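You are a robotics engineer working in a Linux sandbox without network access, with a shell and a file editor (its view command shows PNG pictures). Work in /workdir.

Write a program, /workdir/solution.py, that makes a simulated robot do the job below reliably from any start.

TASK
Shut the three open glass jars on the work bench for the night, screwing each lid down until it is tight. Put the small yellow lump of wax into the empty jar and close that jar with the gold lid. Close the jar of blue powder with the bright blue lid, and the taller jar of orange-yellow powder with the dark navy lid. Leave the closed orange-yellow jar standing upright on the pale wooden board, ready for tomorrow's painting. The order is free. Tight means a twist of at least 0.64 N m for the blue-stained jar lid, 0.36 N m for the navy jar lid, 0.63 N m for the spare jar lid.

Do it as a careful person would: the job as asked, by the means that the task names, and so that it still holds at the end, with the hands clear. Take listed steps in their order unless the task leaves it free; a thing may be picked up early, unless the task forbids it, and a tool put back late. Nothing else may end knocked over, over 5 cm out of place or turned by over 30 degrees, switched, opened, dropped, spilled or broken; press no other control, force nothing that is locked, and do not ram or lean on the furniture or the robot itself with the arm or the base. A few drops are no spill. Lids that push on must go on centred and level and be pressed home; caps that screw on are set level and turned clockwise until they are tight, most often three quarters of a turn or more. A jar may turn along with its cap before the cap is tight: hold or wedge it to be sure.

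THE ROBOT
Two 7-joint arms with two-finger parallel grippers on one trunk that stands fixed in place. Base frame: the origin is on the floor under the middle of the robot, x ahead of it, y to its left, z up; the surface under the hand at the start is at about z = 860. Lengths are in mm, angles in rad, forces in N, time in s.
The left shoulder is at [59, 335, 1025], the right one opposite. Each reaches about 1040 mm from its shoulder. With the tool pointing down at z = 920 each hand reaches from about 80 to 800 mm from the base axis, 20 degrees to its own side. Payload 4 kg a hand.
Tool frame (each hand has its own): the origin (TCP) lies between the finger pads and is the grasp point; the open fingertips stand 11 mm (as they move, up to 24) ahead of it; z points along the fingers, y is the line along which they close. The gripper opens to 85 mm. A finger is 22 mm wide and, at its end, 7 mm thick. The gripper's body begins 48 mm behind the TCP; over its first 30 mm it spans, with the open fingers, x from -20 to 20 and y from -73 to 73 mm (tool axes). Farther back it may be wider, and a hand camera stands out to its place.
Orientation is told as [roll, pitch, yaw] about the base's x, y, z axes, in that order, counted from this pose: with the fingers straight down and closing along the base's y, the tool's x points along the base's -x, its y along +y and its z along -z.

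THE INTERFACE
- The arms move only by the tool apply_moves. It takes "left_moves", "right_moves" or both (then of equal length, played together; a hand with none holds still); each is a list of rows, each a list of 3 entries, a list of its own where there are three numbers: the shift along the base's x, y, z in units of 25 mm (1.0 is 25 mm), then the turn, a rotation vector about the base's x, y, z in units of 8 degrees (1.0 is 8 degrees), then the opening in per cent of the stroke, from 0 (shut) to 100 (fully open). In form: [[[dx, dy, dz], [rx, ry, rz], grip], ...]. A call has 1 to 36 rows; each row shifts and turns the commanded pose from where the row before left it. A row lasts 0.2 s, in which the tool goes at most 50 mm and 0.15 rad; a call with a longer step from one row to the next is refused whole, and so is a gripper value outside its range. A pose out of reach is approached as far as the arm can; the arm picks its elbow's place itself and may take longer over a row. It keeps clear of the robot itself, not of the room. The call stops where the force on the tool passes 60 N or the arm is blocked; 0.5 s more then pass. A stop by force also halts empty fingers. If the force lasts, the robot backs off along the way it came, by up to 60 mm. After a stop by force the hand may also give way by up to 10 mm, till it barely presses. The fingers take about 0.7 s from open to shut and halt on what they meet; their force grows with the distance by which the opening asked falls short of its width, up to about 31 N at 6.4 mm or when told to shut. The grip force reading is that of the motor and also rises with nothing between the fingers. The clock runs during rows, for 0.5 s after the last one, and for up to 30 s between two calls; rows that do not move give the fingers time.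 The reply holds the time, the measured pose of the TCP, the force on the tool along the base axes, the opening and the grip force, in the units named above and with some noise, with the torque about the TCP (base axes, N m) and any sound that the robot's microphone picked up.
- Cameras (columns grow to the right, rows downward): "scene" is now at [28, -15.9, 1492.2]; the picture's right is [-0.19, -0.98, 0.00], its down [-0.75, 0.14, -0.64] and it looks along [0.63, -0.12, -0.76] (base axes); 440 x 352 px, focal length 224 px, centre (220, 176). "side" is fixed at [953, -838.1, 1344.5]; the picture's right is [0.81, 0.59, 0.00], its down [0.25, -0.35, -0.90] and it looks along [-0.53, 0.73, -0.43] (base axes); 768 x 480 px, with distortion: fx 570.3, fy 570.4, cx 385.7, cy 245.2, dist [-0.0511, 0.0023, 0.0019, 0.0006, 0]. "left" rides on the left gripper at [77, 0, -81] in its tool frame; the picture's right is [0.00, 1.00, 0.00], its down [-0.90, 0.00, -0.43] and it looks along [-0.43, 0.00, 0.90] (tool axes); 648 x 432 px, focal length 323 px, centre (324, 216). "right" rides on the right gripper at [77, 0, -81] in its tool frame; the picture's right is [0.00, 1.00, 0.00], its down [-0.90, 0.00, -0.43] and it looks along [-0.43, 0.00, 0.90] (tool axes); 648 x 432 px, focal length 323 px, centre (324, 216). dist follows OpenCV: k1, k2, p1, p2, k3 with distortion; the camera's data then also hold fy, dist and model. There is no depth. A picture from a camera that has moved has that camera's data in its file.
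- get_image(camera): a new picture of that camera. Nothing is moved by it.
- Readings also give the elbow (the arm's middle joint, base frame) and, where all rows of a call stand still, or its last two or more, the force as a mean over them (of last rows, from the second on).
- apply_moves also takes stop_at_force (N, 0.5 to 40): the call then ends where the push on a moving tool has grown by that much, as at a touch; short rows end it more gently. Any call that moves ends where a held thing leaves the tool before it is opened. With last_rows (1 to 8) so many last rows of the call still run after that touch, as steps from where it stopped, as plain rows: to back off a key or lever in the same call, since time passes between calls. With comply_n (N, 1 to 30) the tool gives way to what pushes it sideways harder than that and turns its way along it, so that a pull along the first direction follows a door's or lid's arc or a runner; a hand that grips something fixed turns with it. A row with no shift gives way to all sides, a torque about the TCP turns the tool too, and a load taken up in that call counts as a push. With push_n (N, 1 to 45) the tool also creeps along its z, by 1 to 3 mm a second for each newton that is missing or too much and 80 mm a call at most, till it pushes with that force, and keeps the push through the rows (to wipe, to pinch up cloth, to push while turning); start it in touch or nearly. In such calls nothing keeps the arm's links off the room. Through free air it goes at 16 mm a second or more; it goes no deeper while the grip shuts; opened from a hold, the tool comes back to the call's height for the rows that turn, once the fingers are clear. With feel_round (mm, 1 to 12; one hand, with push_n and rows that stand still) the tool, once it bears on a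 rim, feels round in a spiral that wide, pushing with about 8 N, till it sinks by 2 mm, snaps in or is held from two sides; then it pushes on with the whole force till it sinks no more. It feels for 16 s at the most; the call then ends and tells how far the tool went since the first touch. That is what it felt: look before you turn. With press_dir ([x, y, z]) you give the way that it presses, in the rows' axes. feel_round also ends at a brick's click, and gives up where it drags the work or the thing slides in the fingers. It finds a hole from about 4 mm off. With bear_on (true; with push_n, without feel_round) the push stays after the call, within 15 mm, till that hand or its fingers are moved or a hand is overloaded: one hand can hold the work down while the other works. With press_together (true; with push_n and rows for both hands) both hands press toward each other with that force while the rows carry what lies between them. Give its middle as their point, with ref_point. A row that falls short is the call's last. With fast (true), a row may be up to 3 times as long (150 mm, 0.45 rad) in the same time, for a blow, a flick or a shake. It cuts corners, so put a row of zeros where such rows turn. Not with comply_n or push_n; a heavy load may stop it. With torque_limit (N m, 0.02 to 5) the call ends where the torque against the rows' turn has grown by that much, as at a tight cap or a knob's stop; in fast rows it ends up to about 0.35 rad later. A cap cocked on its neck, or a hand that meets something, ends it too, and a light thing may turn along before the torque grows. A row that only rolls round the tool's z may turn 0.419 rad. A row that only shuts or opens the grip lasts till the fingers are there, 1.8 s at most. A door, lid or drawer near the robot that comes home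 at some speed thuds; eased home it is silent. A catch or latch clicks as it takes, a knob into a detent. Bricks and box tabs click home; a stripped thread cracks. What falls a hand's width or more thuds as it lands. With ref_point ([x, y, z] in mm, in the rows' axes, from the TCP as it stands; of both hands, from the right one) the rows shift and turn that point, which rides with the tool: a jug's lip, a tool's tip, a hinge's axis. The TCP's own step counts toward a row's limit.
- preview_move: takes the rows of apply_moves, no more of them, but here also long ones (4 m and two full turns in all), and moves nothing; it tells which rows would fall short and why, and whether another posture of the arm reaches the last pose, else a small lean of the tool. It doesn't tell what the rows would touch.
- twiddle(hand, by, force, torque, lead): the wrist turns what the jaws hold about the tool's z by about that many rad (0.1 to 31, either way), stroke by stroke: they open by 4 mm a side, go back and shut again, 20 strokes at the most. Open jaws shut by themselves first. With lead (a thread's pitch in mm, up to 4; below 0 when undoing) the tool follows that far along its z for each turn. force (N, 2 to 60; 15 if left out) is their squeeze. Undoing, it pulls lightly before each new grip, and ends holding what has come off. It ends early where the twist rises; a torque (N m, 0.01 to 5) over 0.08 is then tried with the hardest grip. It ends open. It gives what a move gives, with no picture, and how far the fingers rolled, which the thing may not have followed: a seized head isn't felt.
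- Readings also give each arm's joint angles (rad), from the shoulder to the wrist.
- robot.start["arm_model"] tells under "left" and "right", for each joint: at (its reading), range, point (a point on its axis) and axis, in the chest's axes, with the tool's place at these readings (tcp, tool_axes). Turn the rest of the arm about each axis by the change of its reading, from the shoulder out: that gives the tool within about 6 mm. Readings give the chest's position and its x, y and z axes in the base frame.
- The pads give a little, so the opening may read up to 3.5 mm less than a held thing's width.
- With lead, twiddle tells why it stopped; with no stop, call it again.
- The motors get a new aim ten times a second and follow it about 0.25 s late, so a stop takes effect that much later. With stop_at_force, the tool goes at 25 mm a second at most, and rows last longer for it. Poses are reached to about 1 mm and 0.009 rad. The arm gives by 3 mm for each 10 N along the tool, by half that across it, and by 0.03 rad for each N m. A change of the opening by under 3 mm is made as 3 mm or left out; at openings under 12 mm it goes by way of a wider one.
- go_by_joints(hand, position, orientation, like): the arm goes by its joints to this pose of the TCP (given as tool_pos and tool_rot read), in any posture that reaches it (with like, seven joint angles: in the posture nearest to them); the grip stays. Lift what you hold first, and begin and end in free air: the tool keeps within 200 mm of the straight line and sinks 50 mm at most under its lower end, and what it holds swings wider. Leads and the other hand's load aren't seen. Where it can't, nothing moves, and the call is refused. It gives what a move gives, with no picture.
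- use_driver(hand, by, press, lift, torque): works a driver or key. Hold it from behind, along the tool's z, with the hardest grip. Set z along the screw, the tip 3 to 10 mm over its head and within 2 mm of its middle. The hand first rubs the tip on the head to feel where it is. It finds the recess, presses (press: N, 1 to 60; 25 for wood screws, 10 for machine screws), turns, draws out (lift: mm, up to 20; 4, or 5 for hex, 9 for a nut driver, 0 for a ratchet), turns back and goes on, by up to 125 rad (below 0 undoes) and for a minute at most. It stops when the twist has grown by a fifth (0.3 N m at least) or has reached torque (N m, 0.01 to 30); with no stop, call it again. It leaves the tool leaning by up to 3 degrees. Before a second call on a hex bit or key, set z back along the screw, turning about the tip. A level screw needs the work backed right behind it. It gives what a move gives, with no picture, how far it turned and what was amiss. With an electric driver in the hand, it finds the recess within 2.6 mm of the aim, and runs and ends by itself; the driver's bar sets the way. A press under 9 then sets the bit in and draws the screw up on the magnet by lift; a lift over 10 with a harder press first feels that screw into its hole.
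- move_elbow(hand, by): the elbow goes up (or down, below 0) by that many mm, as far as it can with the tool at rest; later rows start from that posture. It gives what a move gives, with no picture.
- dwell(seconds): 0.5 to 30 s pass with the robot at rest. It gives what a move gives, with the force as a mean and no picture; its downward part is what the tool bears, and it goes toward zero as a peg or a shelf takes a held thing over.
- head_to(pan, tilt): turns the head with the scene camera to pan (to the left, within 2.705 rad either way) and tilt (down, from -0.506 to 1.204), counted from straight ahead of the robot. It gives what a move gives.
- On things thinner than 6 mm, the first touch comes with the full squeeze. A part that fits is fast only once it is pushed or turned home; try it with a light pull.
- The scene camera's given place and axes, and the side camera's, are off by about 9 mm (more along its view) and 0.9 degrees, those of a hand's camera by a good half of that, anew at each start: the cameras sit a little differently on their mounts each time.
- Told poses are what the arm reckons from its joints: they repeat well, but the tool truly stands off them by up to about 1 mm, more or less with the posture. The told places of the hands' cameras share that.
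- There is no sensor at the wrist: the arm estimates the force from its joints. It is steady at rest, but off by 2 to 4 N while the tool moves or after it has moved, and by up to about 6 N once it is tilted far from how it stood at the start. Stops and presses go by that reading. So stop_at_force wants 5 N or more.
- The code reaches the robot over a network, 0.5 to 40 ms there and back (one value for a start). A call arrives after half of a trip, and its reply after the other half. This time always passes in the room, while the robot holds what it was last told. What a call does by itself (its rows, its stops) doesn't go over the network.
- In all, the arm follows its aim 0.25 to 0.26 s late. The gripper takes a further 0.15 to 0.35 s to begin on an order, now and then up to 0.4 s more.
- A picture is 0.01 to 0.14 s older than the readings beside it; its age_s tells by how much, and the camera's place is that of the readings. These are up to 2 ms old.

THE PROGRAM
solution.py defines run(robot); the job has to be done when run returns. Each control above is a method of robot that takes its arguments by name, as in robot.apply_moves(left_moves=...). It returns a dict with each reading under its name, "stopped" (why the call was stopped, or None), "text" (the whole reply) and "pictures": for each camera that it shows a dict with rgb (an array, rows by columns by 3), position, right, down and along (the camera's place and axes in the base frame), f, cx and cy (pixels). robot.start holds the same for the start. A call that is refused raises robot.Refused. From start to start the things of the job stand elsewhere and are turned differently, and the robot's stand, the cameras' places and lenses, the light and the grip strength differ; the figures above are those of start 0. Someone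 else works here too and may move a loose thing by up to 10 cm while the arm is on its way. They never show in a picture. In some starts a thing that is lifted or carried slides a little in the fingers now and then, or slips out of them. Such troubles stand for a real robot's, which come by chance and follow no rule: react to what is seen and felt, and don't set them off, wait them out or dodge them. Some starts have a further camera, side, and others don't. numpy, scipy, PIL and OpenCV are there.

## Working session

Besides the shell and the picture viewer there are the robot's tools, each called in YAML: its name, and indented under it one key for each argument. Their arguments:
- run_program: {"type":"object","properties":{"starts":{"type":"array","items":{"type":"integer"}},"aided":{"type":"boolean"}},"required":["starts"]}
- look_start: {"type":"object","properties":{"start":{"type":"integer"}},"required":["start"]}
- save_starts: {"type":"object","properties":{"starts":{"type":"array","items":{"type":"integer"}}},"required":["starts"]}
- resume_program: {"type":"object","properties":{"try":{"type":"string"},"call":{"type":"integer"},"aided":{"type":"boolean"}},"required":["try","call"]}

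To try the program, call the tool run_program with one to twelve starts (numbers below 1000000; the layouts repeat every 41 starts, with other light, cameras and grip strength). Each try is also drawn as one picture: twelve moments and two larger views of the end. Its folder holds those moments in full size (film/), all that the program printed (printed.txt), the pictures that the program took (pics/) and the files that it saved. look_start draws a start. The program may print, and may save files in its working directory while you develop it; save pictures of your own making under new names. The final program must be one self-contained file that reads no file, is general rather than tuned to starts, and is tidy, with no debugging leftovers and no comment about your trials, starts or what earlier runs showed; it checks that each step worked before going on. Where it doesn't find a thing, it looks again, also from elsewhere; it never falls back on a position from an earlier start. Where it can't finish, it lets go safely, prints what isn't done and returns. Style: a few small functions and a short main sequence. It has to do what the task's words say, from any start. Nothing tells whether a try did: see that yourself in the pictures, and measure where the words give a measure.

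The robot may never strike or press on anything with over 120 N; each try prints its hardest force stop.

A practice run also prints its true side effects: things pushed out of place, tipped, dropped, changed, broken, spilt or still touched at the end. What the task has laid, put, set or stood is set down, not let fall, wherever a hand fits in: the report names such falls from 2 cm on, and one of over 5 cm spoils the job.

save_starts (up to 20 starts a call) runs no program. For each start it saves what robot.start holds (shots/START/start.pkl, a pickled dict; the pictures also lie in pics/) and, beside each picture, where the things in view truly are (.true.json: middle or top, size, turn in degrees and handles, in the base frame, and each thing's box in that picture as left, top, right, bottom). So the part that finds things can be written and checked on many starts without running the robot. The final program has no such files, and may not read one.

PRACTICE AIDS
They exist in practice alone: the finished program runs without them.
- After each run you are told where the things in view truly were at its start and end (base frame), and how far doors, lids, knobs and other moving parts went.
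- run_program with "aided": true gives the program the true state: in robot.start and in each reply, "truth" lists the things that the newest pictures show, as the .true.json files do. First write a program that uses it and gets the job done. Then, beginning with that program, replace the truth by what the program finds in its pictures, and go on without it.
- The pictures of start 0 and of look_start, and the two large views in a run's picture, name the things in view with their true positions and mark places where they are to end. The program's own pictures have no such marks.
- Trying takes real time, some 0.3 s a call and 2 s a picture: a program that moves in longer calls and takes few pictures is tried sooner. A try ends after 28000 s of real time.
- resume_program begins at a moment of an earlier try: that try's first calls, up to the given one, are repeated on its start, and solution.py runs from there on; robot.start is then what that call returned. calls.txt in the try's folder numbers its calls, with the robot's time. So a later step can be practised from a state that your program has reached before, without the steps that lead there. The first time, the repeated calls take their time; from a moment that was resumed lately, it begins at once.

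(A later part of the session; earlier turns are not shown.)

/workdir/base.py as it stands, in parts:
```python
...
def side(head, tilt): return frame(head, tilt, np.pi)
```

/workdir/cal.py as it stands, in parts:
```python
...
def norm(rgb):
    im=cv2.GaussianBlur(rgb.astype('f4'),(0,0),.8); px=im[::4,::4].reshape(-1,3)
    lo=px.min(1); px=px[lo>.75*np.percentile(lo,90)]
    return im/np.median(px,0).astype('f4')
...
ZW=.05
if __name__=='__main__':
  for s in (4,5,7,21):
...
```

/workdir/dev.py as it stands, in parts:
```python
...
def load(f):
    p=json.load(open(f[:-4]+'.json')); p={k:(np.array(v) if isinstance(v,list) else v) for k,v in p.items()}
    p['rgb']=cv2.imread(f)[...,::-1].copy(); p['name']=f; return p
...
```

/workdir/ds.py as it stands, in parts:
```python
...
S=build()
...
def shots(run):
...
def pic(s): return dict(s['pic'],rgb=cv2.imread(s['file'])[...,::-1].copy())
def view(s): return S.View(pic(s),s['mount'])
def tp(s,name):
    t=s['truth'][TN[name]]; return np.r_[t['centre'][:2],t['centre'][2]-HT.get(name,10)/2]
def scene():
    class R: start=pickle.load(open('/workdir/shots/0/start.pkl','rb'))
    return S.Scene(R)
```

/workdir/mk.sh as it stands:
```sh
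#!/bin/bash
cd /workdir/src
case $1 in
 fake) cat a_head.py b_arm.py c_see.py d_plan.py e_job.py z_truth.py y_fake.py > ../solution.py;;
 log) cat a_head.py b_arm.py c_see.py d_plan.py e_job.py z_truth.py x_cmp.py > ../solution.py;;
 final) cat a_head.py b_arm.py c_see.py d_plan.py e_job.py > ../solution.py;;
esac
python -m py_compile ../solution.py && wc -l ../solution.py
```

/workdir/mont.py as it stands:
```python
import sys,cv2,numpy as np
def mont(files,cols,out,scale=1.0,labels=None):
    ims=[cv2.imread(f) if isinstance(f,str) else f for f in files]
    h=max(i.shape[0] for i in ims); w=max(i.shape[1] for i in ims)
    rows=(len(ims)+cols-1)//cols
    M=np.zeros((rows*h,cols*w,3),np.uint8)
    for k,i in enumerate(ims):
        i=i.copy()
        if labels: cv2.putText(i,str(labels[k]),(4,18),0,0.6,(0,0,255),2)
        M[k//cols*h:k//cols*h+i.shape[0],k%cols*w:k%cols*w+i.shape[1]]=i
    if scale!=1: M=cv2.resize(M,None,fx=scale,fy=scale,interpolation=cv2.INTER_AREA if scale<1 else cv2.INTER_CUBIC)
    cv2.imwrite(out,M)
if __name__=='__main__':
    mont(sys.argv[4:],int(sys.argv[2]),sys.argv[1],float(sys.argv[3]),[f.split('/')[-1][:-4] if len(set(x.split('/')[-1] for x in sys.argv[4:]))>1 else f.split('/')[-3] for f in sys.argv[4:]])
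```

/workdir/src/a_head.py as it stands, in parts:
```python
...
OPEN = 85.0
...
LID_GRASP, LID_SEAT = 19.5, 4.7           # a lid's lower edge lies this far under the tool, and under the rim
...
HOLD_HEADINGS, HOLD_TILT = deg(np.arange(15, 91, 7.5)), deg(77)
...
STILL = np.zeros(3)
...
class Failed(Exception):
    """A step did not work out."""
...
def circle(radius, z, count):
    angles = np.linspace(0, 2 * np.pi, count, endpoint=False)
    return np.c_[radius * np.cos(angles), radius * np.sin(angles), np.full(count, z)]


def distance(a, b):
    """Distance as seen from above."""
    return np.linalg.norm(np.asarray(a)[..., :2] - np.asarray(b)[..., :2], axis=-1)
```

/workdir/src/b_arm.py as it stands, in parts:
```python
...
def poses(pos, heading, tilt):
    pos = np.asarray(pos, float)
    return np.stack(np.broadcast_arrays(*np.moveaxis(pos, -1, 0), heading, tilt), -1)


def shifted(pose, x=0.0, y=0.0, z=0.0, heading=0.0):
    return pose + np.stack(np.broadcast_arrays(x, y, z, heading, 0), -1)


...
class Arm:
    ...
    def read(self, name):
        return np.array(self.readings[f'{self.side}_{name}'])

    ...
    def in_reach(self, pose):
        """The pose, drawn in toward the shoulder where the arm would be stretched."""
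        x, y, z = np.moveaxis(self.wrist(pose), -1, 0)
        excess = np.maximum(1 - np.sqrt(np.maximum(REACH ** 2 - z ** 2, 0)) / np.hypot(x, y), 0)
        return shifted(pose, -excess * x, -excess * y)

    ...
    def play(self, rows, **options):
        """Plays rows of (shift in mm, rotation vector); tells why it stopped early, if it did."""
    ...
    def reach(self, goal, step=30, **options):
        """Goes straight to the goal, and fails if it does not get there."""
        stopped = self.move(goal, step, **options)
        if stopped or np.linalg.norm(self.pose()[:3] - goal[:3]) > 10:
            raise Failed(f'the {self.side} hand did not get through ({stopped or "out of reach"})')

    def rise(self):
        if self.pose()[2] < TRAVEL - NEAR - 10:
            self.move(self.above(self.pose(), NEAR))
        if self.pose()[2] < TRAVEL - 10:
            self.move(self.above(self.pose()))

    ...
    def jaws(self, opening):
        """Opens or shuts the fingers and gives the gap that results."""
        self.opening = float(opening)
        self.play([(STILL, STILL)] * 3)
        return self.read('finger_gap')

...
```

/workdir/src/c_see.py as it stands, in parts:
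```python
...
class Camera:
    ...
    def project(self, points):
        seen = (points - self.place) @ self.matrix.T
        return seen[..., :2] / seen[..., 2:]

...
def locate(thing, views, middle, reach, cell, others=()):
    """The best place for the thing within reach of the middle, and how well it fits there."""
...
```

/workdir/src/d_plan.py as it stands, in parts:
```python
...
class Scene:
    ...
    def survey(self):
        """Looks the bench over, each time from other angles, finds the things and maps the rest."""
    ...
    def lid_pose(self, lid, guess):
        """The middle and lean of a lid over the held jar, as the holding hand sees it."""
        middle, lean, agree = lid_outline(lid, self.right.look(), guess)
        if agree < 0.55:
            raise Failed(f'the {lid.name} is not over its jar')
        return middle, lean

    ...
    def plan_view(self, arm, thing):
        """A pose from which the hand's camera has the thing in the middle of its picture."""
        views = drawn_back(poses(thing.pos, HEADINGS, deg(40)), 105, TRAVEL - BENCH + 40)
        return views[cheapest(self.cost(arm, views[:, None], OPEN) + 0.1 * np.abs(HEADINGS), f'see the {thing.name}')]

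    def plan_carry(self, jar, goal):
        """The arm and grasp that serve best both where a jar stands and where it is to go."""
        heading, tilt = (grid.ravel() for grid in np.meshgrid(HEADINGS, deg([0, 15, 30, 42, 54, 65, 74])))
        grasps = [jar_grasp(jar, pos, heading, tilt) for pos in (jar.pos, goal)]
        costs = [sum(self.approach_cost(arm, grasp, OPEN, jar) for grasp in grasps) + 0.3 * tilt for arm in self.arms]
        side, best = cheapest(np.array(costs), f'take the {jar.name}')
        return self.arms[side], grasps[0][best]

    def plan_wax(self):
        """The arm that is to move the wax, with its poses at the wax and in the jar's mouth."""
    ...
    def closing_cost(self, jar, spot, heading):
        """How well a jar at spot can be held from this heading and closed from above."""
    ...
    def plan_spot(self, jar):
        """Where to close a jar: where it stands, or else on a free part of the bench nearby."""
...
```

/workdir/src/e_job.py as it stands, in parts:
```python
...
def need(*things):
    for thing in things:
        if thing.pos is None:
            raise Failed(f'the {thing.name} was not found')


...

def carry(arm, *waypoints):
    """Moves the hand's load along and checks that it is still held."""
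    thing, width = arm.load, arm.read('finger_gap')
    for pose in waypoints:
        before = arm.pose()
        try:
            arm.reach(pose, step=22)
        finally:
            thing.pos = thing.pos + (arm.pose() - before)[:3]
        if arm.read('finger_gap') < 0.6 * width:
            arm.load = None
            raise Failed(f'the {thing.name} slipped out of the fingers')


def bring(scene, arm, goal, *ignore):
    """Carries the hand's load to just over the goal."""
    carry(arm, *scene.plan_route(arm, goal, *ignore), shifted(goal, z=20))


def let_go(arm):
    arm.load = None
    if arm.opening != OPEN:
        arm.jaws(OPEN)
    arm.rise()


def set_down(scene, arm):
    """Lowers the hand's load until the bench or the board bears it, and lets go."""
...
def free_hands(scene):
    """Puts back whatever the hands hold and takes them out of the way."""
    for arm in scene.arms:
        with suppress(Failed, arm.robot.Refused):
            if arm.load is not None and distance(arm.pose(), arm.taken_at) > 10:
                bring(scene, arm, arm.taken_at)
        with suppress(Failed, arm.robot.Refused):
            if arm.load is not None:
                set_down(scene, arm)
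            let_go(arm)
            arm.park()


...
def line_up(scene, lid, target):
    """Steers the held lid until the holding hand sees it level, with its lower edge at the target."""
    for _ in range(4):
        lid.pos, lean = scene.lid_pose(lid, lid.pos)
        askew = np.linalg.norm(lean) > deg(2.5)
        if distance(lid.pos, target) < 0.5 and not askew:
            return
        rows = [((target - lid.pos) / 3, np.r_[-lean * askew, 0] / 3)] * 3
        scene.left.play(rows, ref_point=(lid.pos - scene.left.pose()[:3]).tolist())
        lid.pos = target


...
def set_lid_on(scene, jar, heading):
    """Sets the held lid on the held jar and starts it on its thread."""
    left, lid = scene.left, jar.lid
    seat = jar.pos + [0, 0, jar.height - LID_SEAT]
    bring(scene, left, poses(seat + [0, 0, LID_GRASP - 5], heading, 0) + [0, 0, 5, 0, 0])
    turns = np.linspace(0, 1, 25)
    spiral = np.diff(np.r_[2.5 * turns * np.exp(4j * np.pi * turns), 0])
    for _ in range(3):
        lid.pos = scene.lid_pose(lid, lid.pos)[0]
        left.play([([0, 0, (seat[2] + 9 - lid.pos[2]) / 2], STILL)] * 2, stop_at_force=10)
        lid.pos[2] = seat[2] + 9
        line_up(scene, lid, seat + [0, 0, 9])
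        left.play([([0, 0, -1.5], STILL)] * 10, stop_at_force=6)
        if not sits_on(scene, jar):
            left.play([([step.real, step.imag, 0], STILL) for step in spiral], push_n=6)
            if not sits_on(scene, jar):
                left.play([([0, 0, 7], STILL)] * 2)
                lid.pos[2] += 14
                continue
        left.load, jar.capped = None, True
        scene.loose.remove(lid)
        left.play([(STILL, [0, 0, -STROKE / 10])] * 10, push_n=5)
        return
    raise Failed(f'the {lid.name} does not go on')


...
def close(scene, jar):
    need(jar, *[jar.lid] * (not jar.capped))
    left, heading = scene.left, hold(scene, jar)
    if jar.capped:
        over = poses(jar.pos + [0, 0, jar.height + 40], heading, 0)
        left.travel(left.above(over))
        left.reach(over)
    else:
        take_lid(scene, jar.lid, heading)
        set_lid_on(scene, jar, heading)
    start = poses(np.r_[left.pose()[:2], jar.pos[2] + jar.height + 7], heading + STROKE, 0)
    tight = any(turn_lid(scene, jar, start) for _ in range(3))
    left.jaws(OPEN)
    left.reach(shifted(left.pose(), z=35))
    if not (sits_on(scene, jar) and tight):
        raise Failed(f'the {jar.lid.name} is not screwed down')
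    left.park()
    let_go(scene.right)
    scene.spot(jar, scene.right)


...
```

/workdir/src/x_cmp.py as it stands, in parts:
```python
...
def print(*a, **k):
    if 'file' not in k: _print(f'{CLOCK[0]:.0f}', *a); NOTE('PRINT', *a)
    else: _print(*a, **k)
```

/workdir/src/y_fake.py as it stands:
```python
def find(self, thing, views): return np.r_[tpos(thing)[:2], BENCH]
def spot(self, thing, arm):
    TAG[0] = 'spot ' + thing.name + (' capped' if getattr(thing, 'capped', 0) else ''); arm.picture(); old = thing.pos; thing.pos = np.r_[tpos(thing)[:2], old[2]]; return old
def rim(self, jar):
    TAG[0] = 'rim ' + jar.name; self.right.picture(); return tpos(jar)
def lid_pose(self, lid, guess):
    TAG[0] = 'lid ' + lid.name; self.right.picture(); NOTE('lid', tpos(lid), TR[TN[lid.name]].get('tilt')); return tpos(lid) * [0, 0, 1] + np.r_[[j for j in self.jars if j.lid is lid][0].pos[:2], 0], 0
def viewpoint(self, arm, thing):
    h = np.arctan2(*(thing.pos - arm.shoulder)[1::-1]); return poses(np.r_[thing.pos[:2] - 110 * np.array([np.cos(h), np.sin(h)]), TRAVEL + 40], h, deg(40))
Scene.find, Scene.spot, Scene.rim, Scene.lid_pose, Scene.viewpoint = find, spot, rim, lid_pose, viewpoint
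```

```bash
cd /workdir && cat > sub.py <<'E'
def sub(path, pairs):
    s=open(path).read()
    for a,b in pairs:
        assert s.count(a)==1,(path,a,s.count(a))
        s=s.replace(a,b)
    open(path,'w').write(s)
E
python - <<'E'
from sub import sub
sub('src/e_job.py',[
('''def carry(arm, *waypoints):
    """Moves the hand's load along and checks that it is still held."""
    thing, width = arm.load, arm.read('finger_gap')
    for pose in waypoints:
        before = arm.pose()
        try:
            arm.reach(pose, step=22)
        finally:
            thing.pos = thing.pos + (arm.pose() - before)[:3]
        if arm.read('finger_gap') < 0.6 * width:
            arm.load = None
            raise Failed(f'the {thing.name} slipped out of the fingers')
''','''def check_load(arm):
    thing = arm.load
    if thing is not None and arm.read('finger_gap') < thing.radius:
        arm.load = thing.pos = None
        raise Failed(f'the {thing.name} slipped out of the fingers')


def carry(arm, *waypoints):
    """Moves the hand's load along and checks that it is still held."""
    for pose in waypoints:
        before = arm.pose()
        try:
            arm.reach(pose, step=22)
        finally:
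            arm.load.pos = arm.load.pos + (arm.pose() - before)[:3]
            check_load(arm)
'''),
("shifted(goal, z=20))\n","arm.in_reach(shifted(goal, z=20)))\n"),
('''    if arm.opening != OPEN:
        arm.jaws(OPEN)
    arm.rise()
''','''    if arm.opening != OPEN:
        arm.jaws(min(OPEN, 2 * arm.read('finger_gap') + 5))
    arm.rise()
    if arm.opening != OPEN:
        arm.jaws(OPEN)
'''),
('''            if arm.load is not None and distance(arm.pose(), arm.taken_at) > 10:
''','''            check_load(arm)
            if arm.load is not None and distance(arm.pose(), arm.taken_at) > 10:
'''),
("        if distance(lid.pos, target) < 0.5 and not askew:\n","        if distance(lid.pos, target) < 0.6 and abs(lid.pos[2] - target[2]) < 3 and not askew:\n"),
("poses(seat + [0, 0, LID_GRASP - 5], heading, 0) + [0, 0, 5, 0, 0])","poses(seat + [0, 0, LID_GRASP], heading, 0))"),
('''        lid.pos = scene.lid_pose(lid, lid.pos)[0]
        left.play([([0, 0, (seat[2] + 9 - lid.pos[2]) / 2], STILL)] * 2, stop_at_force=10)
        lid.pos[2] = seat[2] + 9
''',''),
("                lid.pos[2] += 14\n","                lid.pos = lid.pos + [0, 0, 14]\n"),
("    need(jar, *[jar.lid] * (not jar.capped))\n","    need(jar, jar.lid)\n"),
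])
E
./mk.sh log; cat > pl.py <<'E'
# offline planning check on the survey pictures of a run
from ds import *
def replay(run):
    L=[s for s in shots(run) if s['tag']=='survey'][:14]; sc=scene(); it=iter(L)
    for a in sc.arms:
        a.travel=lambda g:None; a.park=lambda:None; a.picture=lambda:pic(next(it)); a.robot.Refused=KeyError
        a.mount=[s for s in L if s['side']==a.side][0]['mount']
    cal=S.calibrate; S.calibrate=lambda p,m:m; sc.survey(); S.calibrate=cal
    return sc,L
f=lambda p:np.r_[p[:3],np.degrees(p[3:])].round().astype(int).tolist()
if __name__=='__main__':
  C=[]; ch=S.cheapest
  def cheapest(c,p): C.append(round(float(c.min()),2)); return ch(c,p)
  S.cheapest=cheapest
  for run in sys.argv[1:]:
    sc,L=replay(run); print(run,[(t.name[:6],None if t.pos is None else round(float(S.distance(t.pos,tp(L[-1],t.name))),1)) for t in sc.loose])
    for jar in (sc.tall,sc.empty,sc.blue):
      try:
        C.clear(); t=time.time(); home=jar.pos; spot=sc.plan_spot(jar); o=f'  {jar.name[:6]} {f(home)[:2]}->{f(spot)[:2]}'
        if S.distance(spot,home)>5: a,g=sc.plan_carry(jar,spot); o+=f' {a.side[0]}{f(g)[3:]}'; jar.pos=spot
        if jar is sc.empty: a,p,d=sc.plan_wax(); o+=f' wax {a.side[0]}{f(p)} {f(d)[3]}'; sc.loose.remove(sc.wax)
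        h=S.HOLD_HEADINGS[cheapest(sc.closing_cost(jar,jar.pos,S.HOLD_HEADINGS),'hold')]; o+=f' hold {np.degrees(h):.0f}'
        sc.loose.remove(jar.lid); jar.capped=True
        if jar is sc.tall: v=sc.plan_view(sc.right,sc.board); home=sc.board.pos+[0,0,18]; a,g=sc.plan_carry(jar,home); o+=f' board {f(v)} {a.side[0]}{f(g)[3:]}'
        jar.pos=home; print(o,C,round(time.time()-t,1))
      except S.Failed as e: print(o,'FAIL',e,C)
E
python pl.py runs/019_start{0,7,13,16}
```

```text
988 ../solution.py
runs/019_start0 [('board', 5.8), ('orange', 1.0), ('blue j', 2.5), ('empty ', 1.0), ('navy l', 0.8), ('bright', 1.6), ('gold l', 1.0), ('wax', 0.3)]
  orange [680, 104]->[640, 250] l[-20, 15] hold 15 board [344, -449, 1110, 10, 40] r[20, 30] [1.26, 0.11, 0.17, 0.12, 0.58] 0.8
  empty  [408, 75]->[408, 75] wax r[580, -327, 889, 60, 0] 60 hold 82 [0.74, 0.06, 0.74] 0.6
  blue j [760, 269]->[560, 170] l[-50, 15] hold 82 [1.43, 0.39, 0.23] 0.6
runs/019_start7 [('board', 6.3), ('orange', 0.4), ('blue j', 2.9), ('empty ', 1.1), ('navy l', 0.4), ('bright', 0.2), ('gold l', 0.1), ('wax', 0.1)]
  orange [724, 74]->[640, 210] l[-20, 30] hold 15 board [653, -305, 1110, 0, 40] r[40, 30] [1.24, 0.19, 0.17, 0.0, 0.25] 0.7
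  empty  [424, 345]->[480, 90] l[-70, 0] wax r[612, -225, 889, -10, 0] -10 hold 75 [1.56, 0.05, 0.18, 0.29] 0.6
  blue j [993, 240]->[580, 150] l[10, 54] hold 75 [1.64, 1.72, 0.14] 0.5
runs/019_start13 [('board', 11.3), ('orange', 1.0), ('blue j', 1.3), ('empty ', 1.5), ('navy l', 0.9), ('bright', 1.1), ('gold l', 1.1), ('wax', 1.5)]
  orange [615, 94]->[615, 94] hold 90 board [764, -425, 1110, 0, 40] r[30, 42] [1.18, 1.18, 0.01, 0.82] 0.6
  empty  [325, 56]->[480, 90] l[-30, 0] wax r[409, -343, 889, 90, 0] 90 hold 82 [1.69, 0.04, 0.43, 0.56] 0.6
  blue j [645, 208]->[680, 170] l[-10, 15] hold 90 [1.22, 0.11, 0.31] 0.5
runs/019_start16 [('board', 12.0), ('orange', 0.8), ('blue j', 1.6), ('empty ', 1.0), ('navy l', 1.0), ('bright', 0.6), ('gold l', 0.9), ('wax', 1.6)]
  orange [611, -299]->[660, 210] r[70, 42] hold 90 board [338, -247, 1110, -40, 40] r[50, 30] [1.82, 0.33, 0.15, 0.11, 0.46] 0.7
  empty  [296, 82]->[640, 230] l[-80, 0] wax l[303, -3, 889, -80, 0] -80 hold 90 [1.8, 0.11, 0.09, 0.26] 0.6
  blue j [532, 75]->[532, 75] hold 60 [0.48, 0.48] 0.5
```

run_program:
  starts: [1,2,3,48]
  aided: true

```text
start 1: the program ran to its end; ended at 986 s after 477 calls; force stops 0; side effects: none; picture: runs/020_start1/film.png
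truly, at the start (base frame, mm): wax lump middle [260.0, 54.0, 865.0], turned 26.0 degrees; spare jar middle [558.0, 211.0, 903.0], turned 28.0 degrees; blue pigment jar middle [905.0, 222.0, 903.0], turned 136.0 degrees; ochre pigment jar middle [539.0, 94.0, 918.0], turned -55.0 degrees; birch painting panel middle [749.0, -323.0, 869.0], turned 3.0 degrees; navy jar lid middle [390.0, 0.0, 865.0], turned -90.0 degrees; dried dye root middle [560.0, 96.0, 952.0], turned -85.0 degrees; white tissue middle [547.0, -124.0, 861.0], its own corners [[518.0, -50.0, 861.0], [477.0, -162.0, 860.0], [575.0, -198.0, 860.0], [616.0, -86.0, 862.0]], 100% lying open; lilac tissue middle [549.0, -103.0, 860.0], its own corners [[527.0, -26.0, 860.0], [476.0, -135.0, 860.0], [571.0, -179.0, 860.0], [622.0, -71.0, 860.0]], 100% lying open; pencil middle [571.0, -42.0, 863.0], turned 157.0 degrees; spare jar lid middle [330.0, 250.0, 865.0], turned -90.0 degrees; blue-stained jar lid middle [430.0, 300.0, 865.0], turned -90.0 degrees
truly, at the end (base frame, mm): wax lump middle [547.0, 208.0, 870.0], turned 37.0 degrees; spare jar middle [559.0, 210.0, 903.0], turned 28.0 degrees; blue pigment jar middle [905.0, 224.0, 903.0], turned 131.0 degrees; ochre pigment jar middle [755.0, -322.0, 936.0], turned -55.0 degrees; birch painting panel middle [749.0, -323.0, 869.0], turned 3.0 degrees; batch stamp middle [430.0, -570.0, 899.0], turned -90.0 degrees; spare jar lid middle [559.0, 210.0, 943.0], turned 178.0 degrees; pigment spoon middle [550.0, 375.0, 867.0], turned 5.0 degrees; granite grinding slab middle [565.0, 535.0, 870.0], turned -87.0 degrees; recipe card middle [280.0, -630.0, 860.0], its own corners [[238.0, -569.0, 860.0], [246.0, -696.0, 860.0], [322.0, -691.0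, 860.0], [313.0, -564.0, 860.0]], 100% lying open; sponge middle [580.0, -570.0, 876.0]; weighing dish middle [350.0, 690.0, 875.0], turned -90.0 degrees; navy jar lid middle [755.0, -322.0, 991.0], turned -170.0 degrees; porcelain muller middle [485.0, 710.0, 911.0], turned -90.0 degrees
truly, parts that move: right hot plate heat dial turns from 210 (shut) to 0 (open) degrees: 210 at the start, 210 to 210 on the way, 210 at the end; left hot plate heat dial turns from 210 (shut) to 0 (open) degrees: 210 at the start, 210 to 210 on the way, 210 at the end; timer dial turns from 0 (shut) to 355 (open) degrees: 0 at the start, 0 to 0 on the way, 0 at the end
208 While trying to close the orange-yellow jar: the navy lid does not go on.
418 While trying to close the orange-yellow jar: the navy lid does not go on.

start 2: the program ran to its end; ended at 733 s after 380 calls; force stops 0; side effects: none; picture: runs/020_start2/film.png
truly, at the start (base frame, mm): wax lump middle [548.0, -134.0, 865.0], turned -99.0 degrees; spare jar middle [749.0, 127.0, 903.0], turned -129.0 degrees; blue pigment jar middle [766.0, 317.0, 903.0], turned 116.0 degrees; ochre pigment jar middle [764.0, -170.0, 918.0], turned -89.0 degrees; birch painting panel middle [545.0, -315.0, 869.0], turned 64.0 degrees; spare jar lid middle [480.0, 300.0, 865.0], turned -90.0 degrees; navy jar lid middle [540.0, 50.0, 865.0], turned -90.0 degrees; blue-stained jar lid middle [580.0, 350.0, 865.0], turned -90.0 degrees; white tissue middle [697.0, -74.0, 861.0], its own corners [[668.0, 0.0, 861.0], [627.0, -112.0, 860.0], [725.0, -148.0, 860.0], [766.0, -36.0, 862.0]], 100% lying open; lilac tissue middle [699.0, -53.0, 860.0], its own corners [[677.0, 24.0, 860.0], [626.0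, -85.0, 860.0], [721.0, -129.0, 860.0], [772.0, -21.0, 860.0]], 100% lying open
truly, at the end (base frame, mm): wax lump middle [687.0, 129.0, 870.0], turned -89.0 degrees; spare jar middle [699.0, 145.0, 903.0], turned -131.0 degrees; blue pigment jar middle [767.0, 316.0, 903.0], turned 120.0 degrees; ochre pigment jar middle [541.0, -321.0, 936.0], turned -88.0 degrees; birch painting panel middle [545.0, -315.0, 869.0], turned 64.0 degrees; navy jar lid middle [541.0, -321.0, 991.0], turned 177.0 degrees; recipe card middle [430.0, -580.0, 860.0], its own corners [[388.0, -519.0, 860.0], [396.0, -646.0, 860.0], [472.0, -641.0, 860.0], [463.0, -514.0, 860.0]], 100% lying open; batch stamp middle [580.0, -520.0, 899.0], turned -90.0 degrees
truly, parts that move: right hot plate heat dial turns from 210 (shut) to 0 (open) degrees: 210 at the start, 210 to 210 on the way, 210 at the end
124 While trying to close the orange-yellow jar: the right hand did not get through (stopped in row 3 (right hand): the held thing left the tool; the commanded pose is now the measured one).
389 While trying to put the wax into the empty jar: the empty jar has been moved.

start 3: the program ran to its end; ended at 986 s after 506 calls; force stops 0; side effects: none; picture: runs/020_start3/film.png
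truly, at the start (base frame, mm): wax lump middle [570.0, 108.0, 865.0], turned 10.0 degrees; spare jar middle [390.0, 285.0, 903.0], turned 85.0 degrees; blue pigment jar middle [719.0, 137.0, 903.0], turned -104.0 degrees; ochre pigment jar middle [685.0, 246.0, 918.0], turned 150.0 degrees; birch painting panel middle [811.0, -297.0, 869.0], turned -5.0 degrees; spare jar lid middle [480.0, 300.0, 865.0], turned -90.0 degrees; blue-stained jar lid middle [580.0, 350.0, 865.0], turned -90.0 degrees; pigment spoon middle [700.0, 425.0, 867.0], turned 5.0 degrees; weighing dish middle [500.0, 740.0, 875.0], turned -90.0 degrees; granite grinding slab middle [715.0, 585.0, 870.0], turned -87.0 degrees; navy jar lid middle [540.0, 50.0, 865.0], turned -90.0 degrees; porcelain muller middle [635.0, 760.0, 911.0], turned -90.0 degrees
truly, at the end (base frame, mm): wax lump middle [389.0, 283.0, 872.0], turned -8.0 degrees; spare jar middle [391.0, 284.0, 903.0], turned 83.0 degrees; blue pigment jar middle [719.0, 137.0, 903.0], turned -104.0 degrees; ochre pigment jar middle [818.0, -296.0, 936.0], turned 148.0 degrees; birch painting panel middle [811.0, -297.0, 869.0], turned -5.0 degrees; spare jar lid middle [391.0, 284.0, 943.0], turned 177.0 degrees; recipe card middle [430.0, -580.0, 860.0], its own corners [[388.0, -519.0, 860.0], [396.0, -646.0, 860.0], [472.0, -641.0, 860.0], [463.0, -514.0, 860.0]], 100% lying open; batch stamp middle [580.0, -520.0, 899.0], turned -90.0 degrees
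truly, parts that move: right hot plate heat dial turns from 210 (shut) to 0 (open) degrees: 210 at the start, 210 to 210 on the way, 210 at the end
362 While trying to close the jar with the wax: the gold lid does not go on.
570 While trying to close the jar with the wax: the gold lid does not go on.

start 48: the program ran to its end; ended at 1098 s after 528 calls; force stops 0; side effects: none; picture: runs/020_start48/film.png
truly, at the start (base frame, mm): wax lump middle [613.0, -225.0, 865.0], turned 127.0 degrees; spare jar middle [424.0, 344.0, 903.0], turned 26.0 degrees; blue pigment jar middle [993.0, 243.0, 903.0], turned 2.0 degrees; ochre pigment jar middle [724.0, 74.0, 918.0], turned -114.0 degrees; birch painting panel middle [755.0, -299.0, 869.0], turned 176.0 degrees; spare jar lid middle [430.0, 250.0, 865.0], turned -90.0 degrees; navy jar lid middle [490.0, 0.0, 865.0], turned -90.0 degrees; blue-stained jar lid middle [530.0, 300.0, 865.0], turned -90.0 degrees
truly, at the end (base frame, mm): wax lump middle [427.0, 337.0, 870.0], turned 151.0 degrees; spare jar middle [425.0, 345.0, 903.0], turned 23.0 degrees; blue pigment jar middle [982.0, 247.0, 903.0], turned -7.0 degrees; ochre pigment jar middle [751.0, -300.0, 936.0], turned -115.0 degrees; birch painting panel middle [755.0, -299.0, 869.0], turned 176.0 degrees; spare jar lid middle [425.0, 345.0, 943.0], turned -175.0 degrees; batch stamp middle [530.0, -570.0, 899.0], turned -90.0 degrees; recipe card middle [380.0, -630.0, 860.0], its own corners [[338.0, -569.0, 860.0], [347.0, -696.0, 860.0], [422.0, -691.0, 860.0], [413.0, -564.0, 860.0]], 100% lying open; navy jar lid middle [751.0, -300.0, 991.0], turned -179.0 degrees; weighing dish middle [450.0, 690.0, 875.0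], turned -90.0 degrees
truly, parts that move: right hot plate heat dial turns from 210 (shut) to 0 (open) degrees: 210 at the start, 210 to 210 on the way, 210 at the end
130 While trying to close the orange-yellow jar: the left hand did not get through (stopped in row 1 (left hand): the held thing left the tool; the commanded pose is now the measured one).
330 While trying to close the orange-yellow jar: the navy lid does not go on.
588 While trying to stand the orange-yellow jar on the board: the right hand did not get through (stopped in row 3 (right hand): the held thing left the tool; the commanded pose is now the measured one).
```

```bash
cd /workdir; cat > lg.sh <<'E'
#!/bin/bash
# lg.sh run t0 t1
awk -v a=$2 -v b=$3 '$1+0>=a && $1+0<=b' runs/$1/log.txt | sed -E 's/ q \[[^]]*\]//; s/the force on the tool changed.*/TOUCH/; s/; the commanded.*//' | cut -c1-${4:-210}
E
chmod +x lg.sh; ./lg.sh 020_start2 110 130; echo; ./lg.sh 020_start48 118 135; echo; ./lg.sh 020_start48 575 595; echo;  ./lg.sh 020_start1 178 208
```

```text
 115.8 r go_by 0 [737.9, -200.9, 1070.2] [50.0, 42.0] gap 85.0 F [0.6, 1.7, 1.4] 
 115.8   LOC spot orange-yellow jar | orange-yellow jar [763.6, -169.8, 860.0] fit 1.16 err [-0.4, 0.2, 0.0]
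 117.0 r apply 2 [747.0, -189.6, 1013.0] [50.0, 42.0] gap 85.0 F [1.2, 1.4, -0.5] 
 117.0   LOC spot orange-yellow jar | orange-yellow jar [763.8, -169.9, 860.0] fit 1.04 err [-0.2, 0.1, 0.0]
 120.6 r apply 15 [762.0, -172.6, 943.8] [50.0, 42.0] gap 85.0 F [-0.7, 1.1, 1.4] 
 122.3 r apply 3 [761.9, -172.7, 943.8] [50.0, 42.0] gap 66.8 F [-0.8, 1.7, 2.4] 
 123.8 r apply 3 [761.9, -172.4, 1004.1] [50.0, 42.0] gap 56.3 F [1.3, 2.0, -0.3] stopped in row 3 (right hand): the held thing left the tool
 123.8    ~ ochre pigment jar [764.0, -170.0, 918.0] -> [752.0, -167.0, 918.0] -90.0 0
 123.8 PRINT While trying to close the orange-yellow jar: the right hand did not get through (stopped in row 3 (right hand): the held thing left the tool
 125.1 r apply 23 [764.3, -174.7, 1000.8] [49.0, 43.0] gap 0.0 F [0.6, 2.0, 0.1] stopped in row 4 (right hand): TOUCH
 125.1    ~ ochre pigment jar [752.0, -167.0, 918.0] -> [743.0, -161.0, 918.0] -91.0 0
 126.4 r apply 3 [764.4, -174.8, 1001.1] [49.0, 43.0] gap 5.9 F [0.6, 1.9, 0.1] 
 127.5 r apply 3 [750.6, -191.2, 1069.7] [49.0, 42.0] gap 5.9 F [0.5, 0.8, -2.5] 
 129.4 r apply 3 [750.9, -190.8, 1070.8] [49.0, 43.0] gap 85.0 F [-0.4, 0.5, 0.3] 

 118.0 l go_by 0 [695.3, 85.0, 1070.9] [-20.0, 30.0] gap 85.0 F [-0.1, 0.8, 4.2] 
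 118.0   LOC spot orange-yellow jar | orange-yellow jar [722.5, 75.3, 860.0] fit 1.21 err [-1.5, 1.3, 0.0]
 119.9 l apply 2 [705.2, 81.1, 1015.2] [-20.0, 30.0] gap 85.0 F [-1.5, 1.9, 2.7] 
 119.9   LOC spot orange-yellow jar | orange-yellow jar [722.4, 75.0, 860.0] fit 1.23 err [-1.6, 1.0, 0.0]
 123.6 l apply 15 [720.0, 76.2, 945.4] [-20.0, 30.0] gap 85.0 F [-1.3, 0.4, 3.0] 
 125.8 l apply 3 [720.1, 75.6, 945.8] [-20.0, 30.0] gap 66.7 F [-0.6, 0.1, 2.6] 
 127.0 l apply 2 [720.3, 76.3, 969.9] [-20.0, 30.0] gap 66.7 F [-0.7, 2.0, -0.5] 
 127.0    ~ ochre pigment jar [724.0, 74.0, 918.0] -> [724.0, 75.0, 942.0] -113.0 0
 128.6 l apply 5 [667.9, 158.1, 975.4] [-20.0, 30.0] gap 63.2 F [-1.2, 4.6, 7.2] 
 128.6    ~ ochre pigment jar [724.0, 75.0, 942.0] -> [674.0, 157.0, 918.0] -117.0 0
 129.8 l apply 1 [667.0, 158.8, 978.5] [-20.0, 31.0] gap 57.3 F [-0.1, -0.6, 3.3] stopped in row 1 (left hand): the held thing left the tool
 129.8 PRINT While trying to close the orange-yellow jar: the left hand did not get through (stopped in row 1 (left hand): the held thing left the tool
 130.9 l apply 2 [666.9, 158.4, 1003.8] [-20.0, 31.0] gap 57.3 F [-0.7, 1.0, 0.7] 
 130.9    ~ ochre pigment jar [674.0, 156.0, 918.0] -> [674.0, 156.0, 943.0] -116.0 0
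 131.8 l apply 1 [675.0, 146.3, 1002.7] [-20.0, 31.0] gap 57.3 F [0.1, 2.6, -0.2] 
 131.8    ~ ochre pigment jar [674.0, 156.0, 943.0] -> [682.0, 144.0, 942.0] -116.0 0
 133.1 l apply 4 [720.4, 75.9, 1003.5] [-20.0, 30.0] gap 57.3 F [0.0, -0.3, -0.5] 
 133.1    ~ ochre pigment jar [682.0, 144.0, 942.0] -> [726.0, 73.0, 943.0] -116.0 0
 134.1 l apply 2 [721.5, 75.6, 978.7] [-20.0, 31.0] gap 57.3 F [-1.6, 1.7, 12.6] 
 134.1    ~ ochre pigment jar [726.0, 73.0, 943.0] -> [728.0, 73.0, 918.0] -116.0 0

 576.5 r go_by 0 [654.6, -304.2, 1109.9] [0.0, 40.0] gap 84.6 F [0.5, 1.4, -1.4] 
 576.5   LOC spot board | board [752.3, -300.0, 860.0] fit 0.77 err [-2.7, -1.0, 0.0]
 580.2 r go_by 0 [643.6, 188.4, 1070.0] [40.0, 30.0] gap 84.6 F [-0.3, -1.8, -0.6] 
 580.2   LOC spot orange-yellow jar capped | orange-yellow jar [666.4, 209.0, 860.0] fit 0.91 err [0.4, -1.0, 0.0]
 581.3 r apply 2 [652.6, 196.8, 1015.6] [40.0, 30.0] gap 84.6 F [1.2, 0.0, -0.5] 
 581.3   LOC spot orange-yellow jar capped | orange-yellow jar [666.4, 209.0, 860.0] fit 0.93 err [0.4, -1.0, 0.0]
 585.1 r apply 15 [664.5, 207.5, 944.8] [40.0, 30.0] gap 84.6 F [0.1, 0.1, 1.2] 
 586.9 r apply 3 [664.3, 207.7, 945.0] [40.0, 30.0] gap 65.5 F [-0.9, 0.4, -0.3] 
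 588.4 r apply 3 [664.6, 208.1, 1005.4] [40.0, 30.0] gap 55.4 F [-0.2, -0.6, -1.8] stopped in row 3 (right hand): the held thing left the tool
 588.4    ~ ochre pigment jar [666.0, 210.0, 918.0] -> [668.0, 207.0, 918.0] -115.0 0
 588.4    ~ navy jar lid [666.0, 210.0, 973.0] -> [668.0, 207.0, 973.0] -180.0 0
 588.4 PRINT While trying to stand the orange-yellow jar on the board: the right hand did not get through (stopped in row 3 (right hand): the held thing left the tool
 589.7 r apply 23 [665.0, 207.0, 1003.6] [40.0, 30.0] gap 0.0 F [0.4, 0.4, 0.3] stopped in row 4 (right hand): TOUCH
 591.3 r apply 3 [664.9, 208.1, 1003.9] [40.0, 30.0] gap 4.3 F [1.8, -0.1, 0.0] 
 592.4 r apply 3 [649.3, 195.3, 1068.2] [40.0, 30.0] gap 4.7 F [-0.3, 0.2, -1.4] 
 595.0 r apply 3 [649.1, 194.9, 1069.8] [40.0, 30.0] gap 84.6 F [0.3, 0.5, -0.5] 

 178.6 l apply 10 [620.2, 102.6, 993.8] [75.0, 0.0] gap 62.9 F [-1.8, 0.5, 1.0] stopped in row 10 (left hand): TOUCH
 178.6    ~ navy jar lid [620.0, 103.0, 987.0] -> [620.0, 103.0, 979.0] -82.0 6
 178.6   LID navy lid vs seat [0.3, 0.4, 1.0] lean [5.5, -0.9] agree 0.97 err [0.7, 0.8, -1.7] (28.0, -54.0, [620.0, 103.0, 979.0], 6, [621.0, 107.0, 918.0])
 184.2 l apply 25 [620.5, 102.9, 993.7] [75.0, 0.0] gap 62.9 F [-3.7, 2.0, 5.8] 
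 184.2   LID navy lid vs seat [0.6, 0.6, 0.9] lean [5.3, -1.1] agree 0.95 err [0.1, 1.0, -1.8] (28.0, -54.0, [621.0, 103.0, 979.0], 6, [621.0, 106.0, 918.0])
 185.2 l apply 2 [620.0, 102.6, 1003.3] [75.0, 0.0] gap 62.9 F [0.2, 0.7, -0.9] 
 185.2    ~ navy jar lid [621.0, 103.0, 979.0] -> [620.0, 103.0, 988.0] -82.0 6
 185.2   LID navy lid vs seat [0.2, 0.3, 10.5] lean [5.2, -1.2] agree 0.97 err [0.6, 0.7, -1.2] (28.0, -54.0, [620.0, 103.0, 988.0], 6, [621.0, 107.0, 918.0])
 186.4 l apply 3 [621.5, 103.8, 1002.7] [75.0, -5.0] gap 62.9 F [0.7, -0.9, -1.7] 
 186.4   LID navy lid vs seat [1.1, -0.0, 10.4] lean [0.0, 0.5] agree 0.92 err [0.5, 0.4, -1.3] (29.0, -54.0, [621.0, 103.0, 988.0], 1, [621.0, 107.0, 918.0])
 187.6 l apply 3 [620.4, 104.1, 1000.8] [75.0, -5.0] gap 62.9 F [0.6, -0.8, -1.2] 
 187.6   LID navy lid vs seat [-0.4, 0.0, 7.9] lean [-0.2, 0.3] agree 0.95 err [0.1, 0.4, -1.8] (29.0, -54.0, [620.0, 103.0, 986.0], 1, [621.0, 107.0, 918.0])
 190.0 l apply 10 [620.1, 103.3, 992.8] [75.0, -5.0] gap 62.9 F [0.1, -1.9, -0.2] stopped in row 9 (left hand): TOUCH
 190.0    ~ navy jar lid [620.0, 103.0, 986.0] -> [620.0, 103.0, 978.0] -82.0 11
 190.0   LID navy lid vs seat [-0.0, 0.4, -0.1] lean [10.3, -1.0] agree 0.95 err [0.4, 0.8, -1.8] (28.0, -54.0, [620.0, 103.0, 978.0], 11, [621.0, 107.0, 918.0])
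 195.6 l apply 25 [620.3, 103.0, 990.6] [75.0, -5.0] gap 62.5 F [-0.6, -1.0, 4.3] 
 195.6   LID navy lid vs seat [0.1, 0.4, -0.2] lean [8.5, -1.5] agree 0.97 err [0.5, 0.8, -1.9] (26.0, -54.0, [620.0, 103.0, 978.0], 9, [621.0, 106.0, 918.0])
 196.6 l apply 2 [619.5, 103.6, 1001.0] [75.0, -5.0] gap 62.5 F [-0.8, -0.7, -0.4] 
 196.6    ~ navy jar lid [620.0, 103.0, 978.0] -> [620.0, 103.0, 988.0] -80.0 7
 196.6   LID navy lid vs seat [-0.4, 0.5, 11.3] lean [6.1, -1.1] agree 0.97 err [1.0, 0.9, -0.4] (26.0, -54.0, [619.0, 103.0, 988.0], 7, [621.0, 107.0, 918.0])
 197.8 l apply 3 [620.4, 104.3, 999.1] [75.0, -11.0] gap 62.5 F [-2.0, -0.4, 0.3] 
 197.8   LID navy lid vs seat [-0.4, -1.0, 8.7] lean [-0.0, 0.1] agree 0.95 err [0.0, -0.6, -1.0] (26.0, -54.0, [620.0, 103.0, 986.0], 1, [621.0, 106.0, 918.0])
 199.0 l apply 3 [620.4, 105.1, 999.0] [75.0, -12.0] gap 62.5 F [-2.5, -0.7, 0.5] 
 199.0   LID navy lid vs seat [-0.3, -0.2, 8.5] lean [-0.5, 0.1] agree 0.93 err [0.1, 0.2, -1.2] (26.0, -54.0, [620.0, 103.0, 986.0], 0, [621.0, 107.0, 918.0])
 201.3 l apply 10 [620.1, 105.2, 992.3] [75.0, -12.0] gap 62.5 F [-3.3, -0.1, 0.1] stopped in row 9 (left hand): TOUCH
 201.3    ~ navy jar lid [620.0, 103.0, 986.0] -> [620.0, 103.0, 980.0] -80.0 4
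 201.3   LID navy lid vs seat [-0.4, 0.7, 1.8] lean [3.8, -0.4] agree 0.9 err [0.0, 1.1, -1.9] (26.0, -54.0, [620.0, 103.0, 980.0], 4, [621.0, 107.0, 918.0])
 206.9 l apply 25 [620.5, 104.6, 990.2] [75.0, -11.0] gap 62.5 F [-4.6, 1.5, 4.9] 
 206.9   LID navy lid vs seat [0.2, 0.3, -0.0] lean [7.4, -1.6] agree 0.95 err [0.6, 0.7, -1.7] (25.0, -54.0, [620.0, 103.0, 978.0], 8, [621.0, 106.0, 918.0])
 207.9 l apply 2 [620.5, 104.3, 1000.9] [75.0, -11.0] gap 62.5 F [-1.5, -0.1, -0.1] 
 207.9    ~ navy jar lid [620.0, 103.0, 978.0] -> [620.0, 103.0, 989.0] -80.0 8
 207.9 PRINT While trying to close the orange-yellow jar: the navy lid does not go on.
```

```bash
cd /workdir && grep -h "LOC rim" runs/020_*/log.txt | cut -c1-140; cat > m1.py <<'E'
from ds import *
sc=scene(); T={t.name:t for t in sc.loose}
F=[];Lb=[]
for r in sys.argv[1:]:
    for s in shots(r):
        if s['tag'].startswith(('rim')):
            jar=T[s['tag'][4:]]; p=tp(s,jar.name); p[2]=860; v=view(s); q,b=S.locate(jar,[v],p,12,.25)
            im=cv2.resize(cv2.imread(s['file'])[130:330,190:460],None,fx=2,fy=2,interpolation=cv2.INTER_CUBIC)
            n=jar.lid.radius-3.7
            for pos,c in((p,(0,255,0)),(q,(0,0,255))):
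              for x,y in v.project(pos+np.vstack([S.circle(n,jar.height-.5,40),S.circle(n-3.7,jar.height-14,40)])): cv2.circle(im,(int(round((x-190+.5)*2-.5)),int(round((y-130+.5)*2-.5))),1,c,-1)
            F.append(im); Lb.append(f'{r[9:]} {np.linalg.norm(q-p):.1f} {b:.2f}')
mont(F[:9],3,'v/m.png',1,Lb)
E
python m1.py runs/020_start{1,3}
```

```text
 151.4   LOC rim orange-yellow jar | orange-yellow jar [620.4, 103.4, 860.0] fit 0.85 err [-0.6, -3.6, 0.0]
 365.1   LOC rim orange-yellow jar | orange-yellow jar [620.6, 103.7, 860.0] fit 0.86 err [-0.4, -3.3, 0.0]
 574.0   LOC rim orange-yellow jar | orange-yellow jar [621.8, 106.1, 860.0] fit 0.87 err [0.8, 0.1, 0.0]
 743.5   LOC rim empty jar | empty jar [559.0, 209.4, 860.0] fit 0.88 err [-0.0, -0.6, 0.0]
 867.7   LOC rim blue jar | blue jar [660.4, 89.7, 860.0] fit 0.92 err [0.4, -1.3, 0.0]
 269.2   LOC rim orange-yellow jar | orange-yellow jar [638.5, 250.1, 860.0] fit 0.95 err [-0.5, -0.9, 0.0]
 479.6   LOC rim empty jar | empty jar [638.5, 168.0, 860.0] fit 0.94 err [-0.5, -1.0, 0.0]
 618.6   LOC rim blue jar | blue jar [559.5, 208.6, 860.0] fit 1.02 err [-0.5, -0.4, 0.0]
 130.2   LOC rim orange-yellow jar | orange-yellow jar [683.3, 245.7, 860.0] fit 0.95 err [-1.7, -0.3, 0.0]
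 312.5   LOC rim empty jar | empty jar [459.6, 170.3, 860.0] fit 0.96 err [-0.4, -0.7, 0.0]
 517.9   LOC rim empty jar | empty jar [458.1, 170.6, 860.0] fit 0.95 err [-0.9, -1.4, 0.0]
 712.2   LOC rim empty jar | empty jar [457.2, 170.8, 860.0] fit 0.96 err [0.2, -1.2, 0.0]
 885.1   LOC rim blue jar | blue jar [658.1, 170.0, 860.0] fit 1.01 err [-0.9, -0.0, 0.0]
 273.1   LOC rim orange-yellow jar | orange-yellow jar [665.2, 204.6, 860.0] fit 0.92 err [0.2, -5.4, 0.0]
 471.0   LOC rim orange-yellow jar | orange-yellow jar [666.2, 207.4, 860.0] fit 0.95 err [1.2, -2.6, 0.0]
 817.1   LOC rim empty jar | empty jar [481.4, 87.0, 860.0] fit 0.95 err [-0.6, -2.0, 0.0]
 978.2   LOC rim blue jar | blue jar [659.3, 148.3, 860.0] fit 0.99 err [-0.7, -1.7, 0.0]
```

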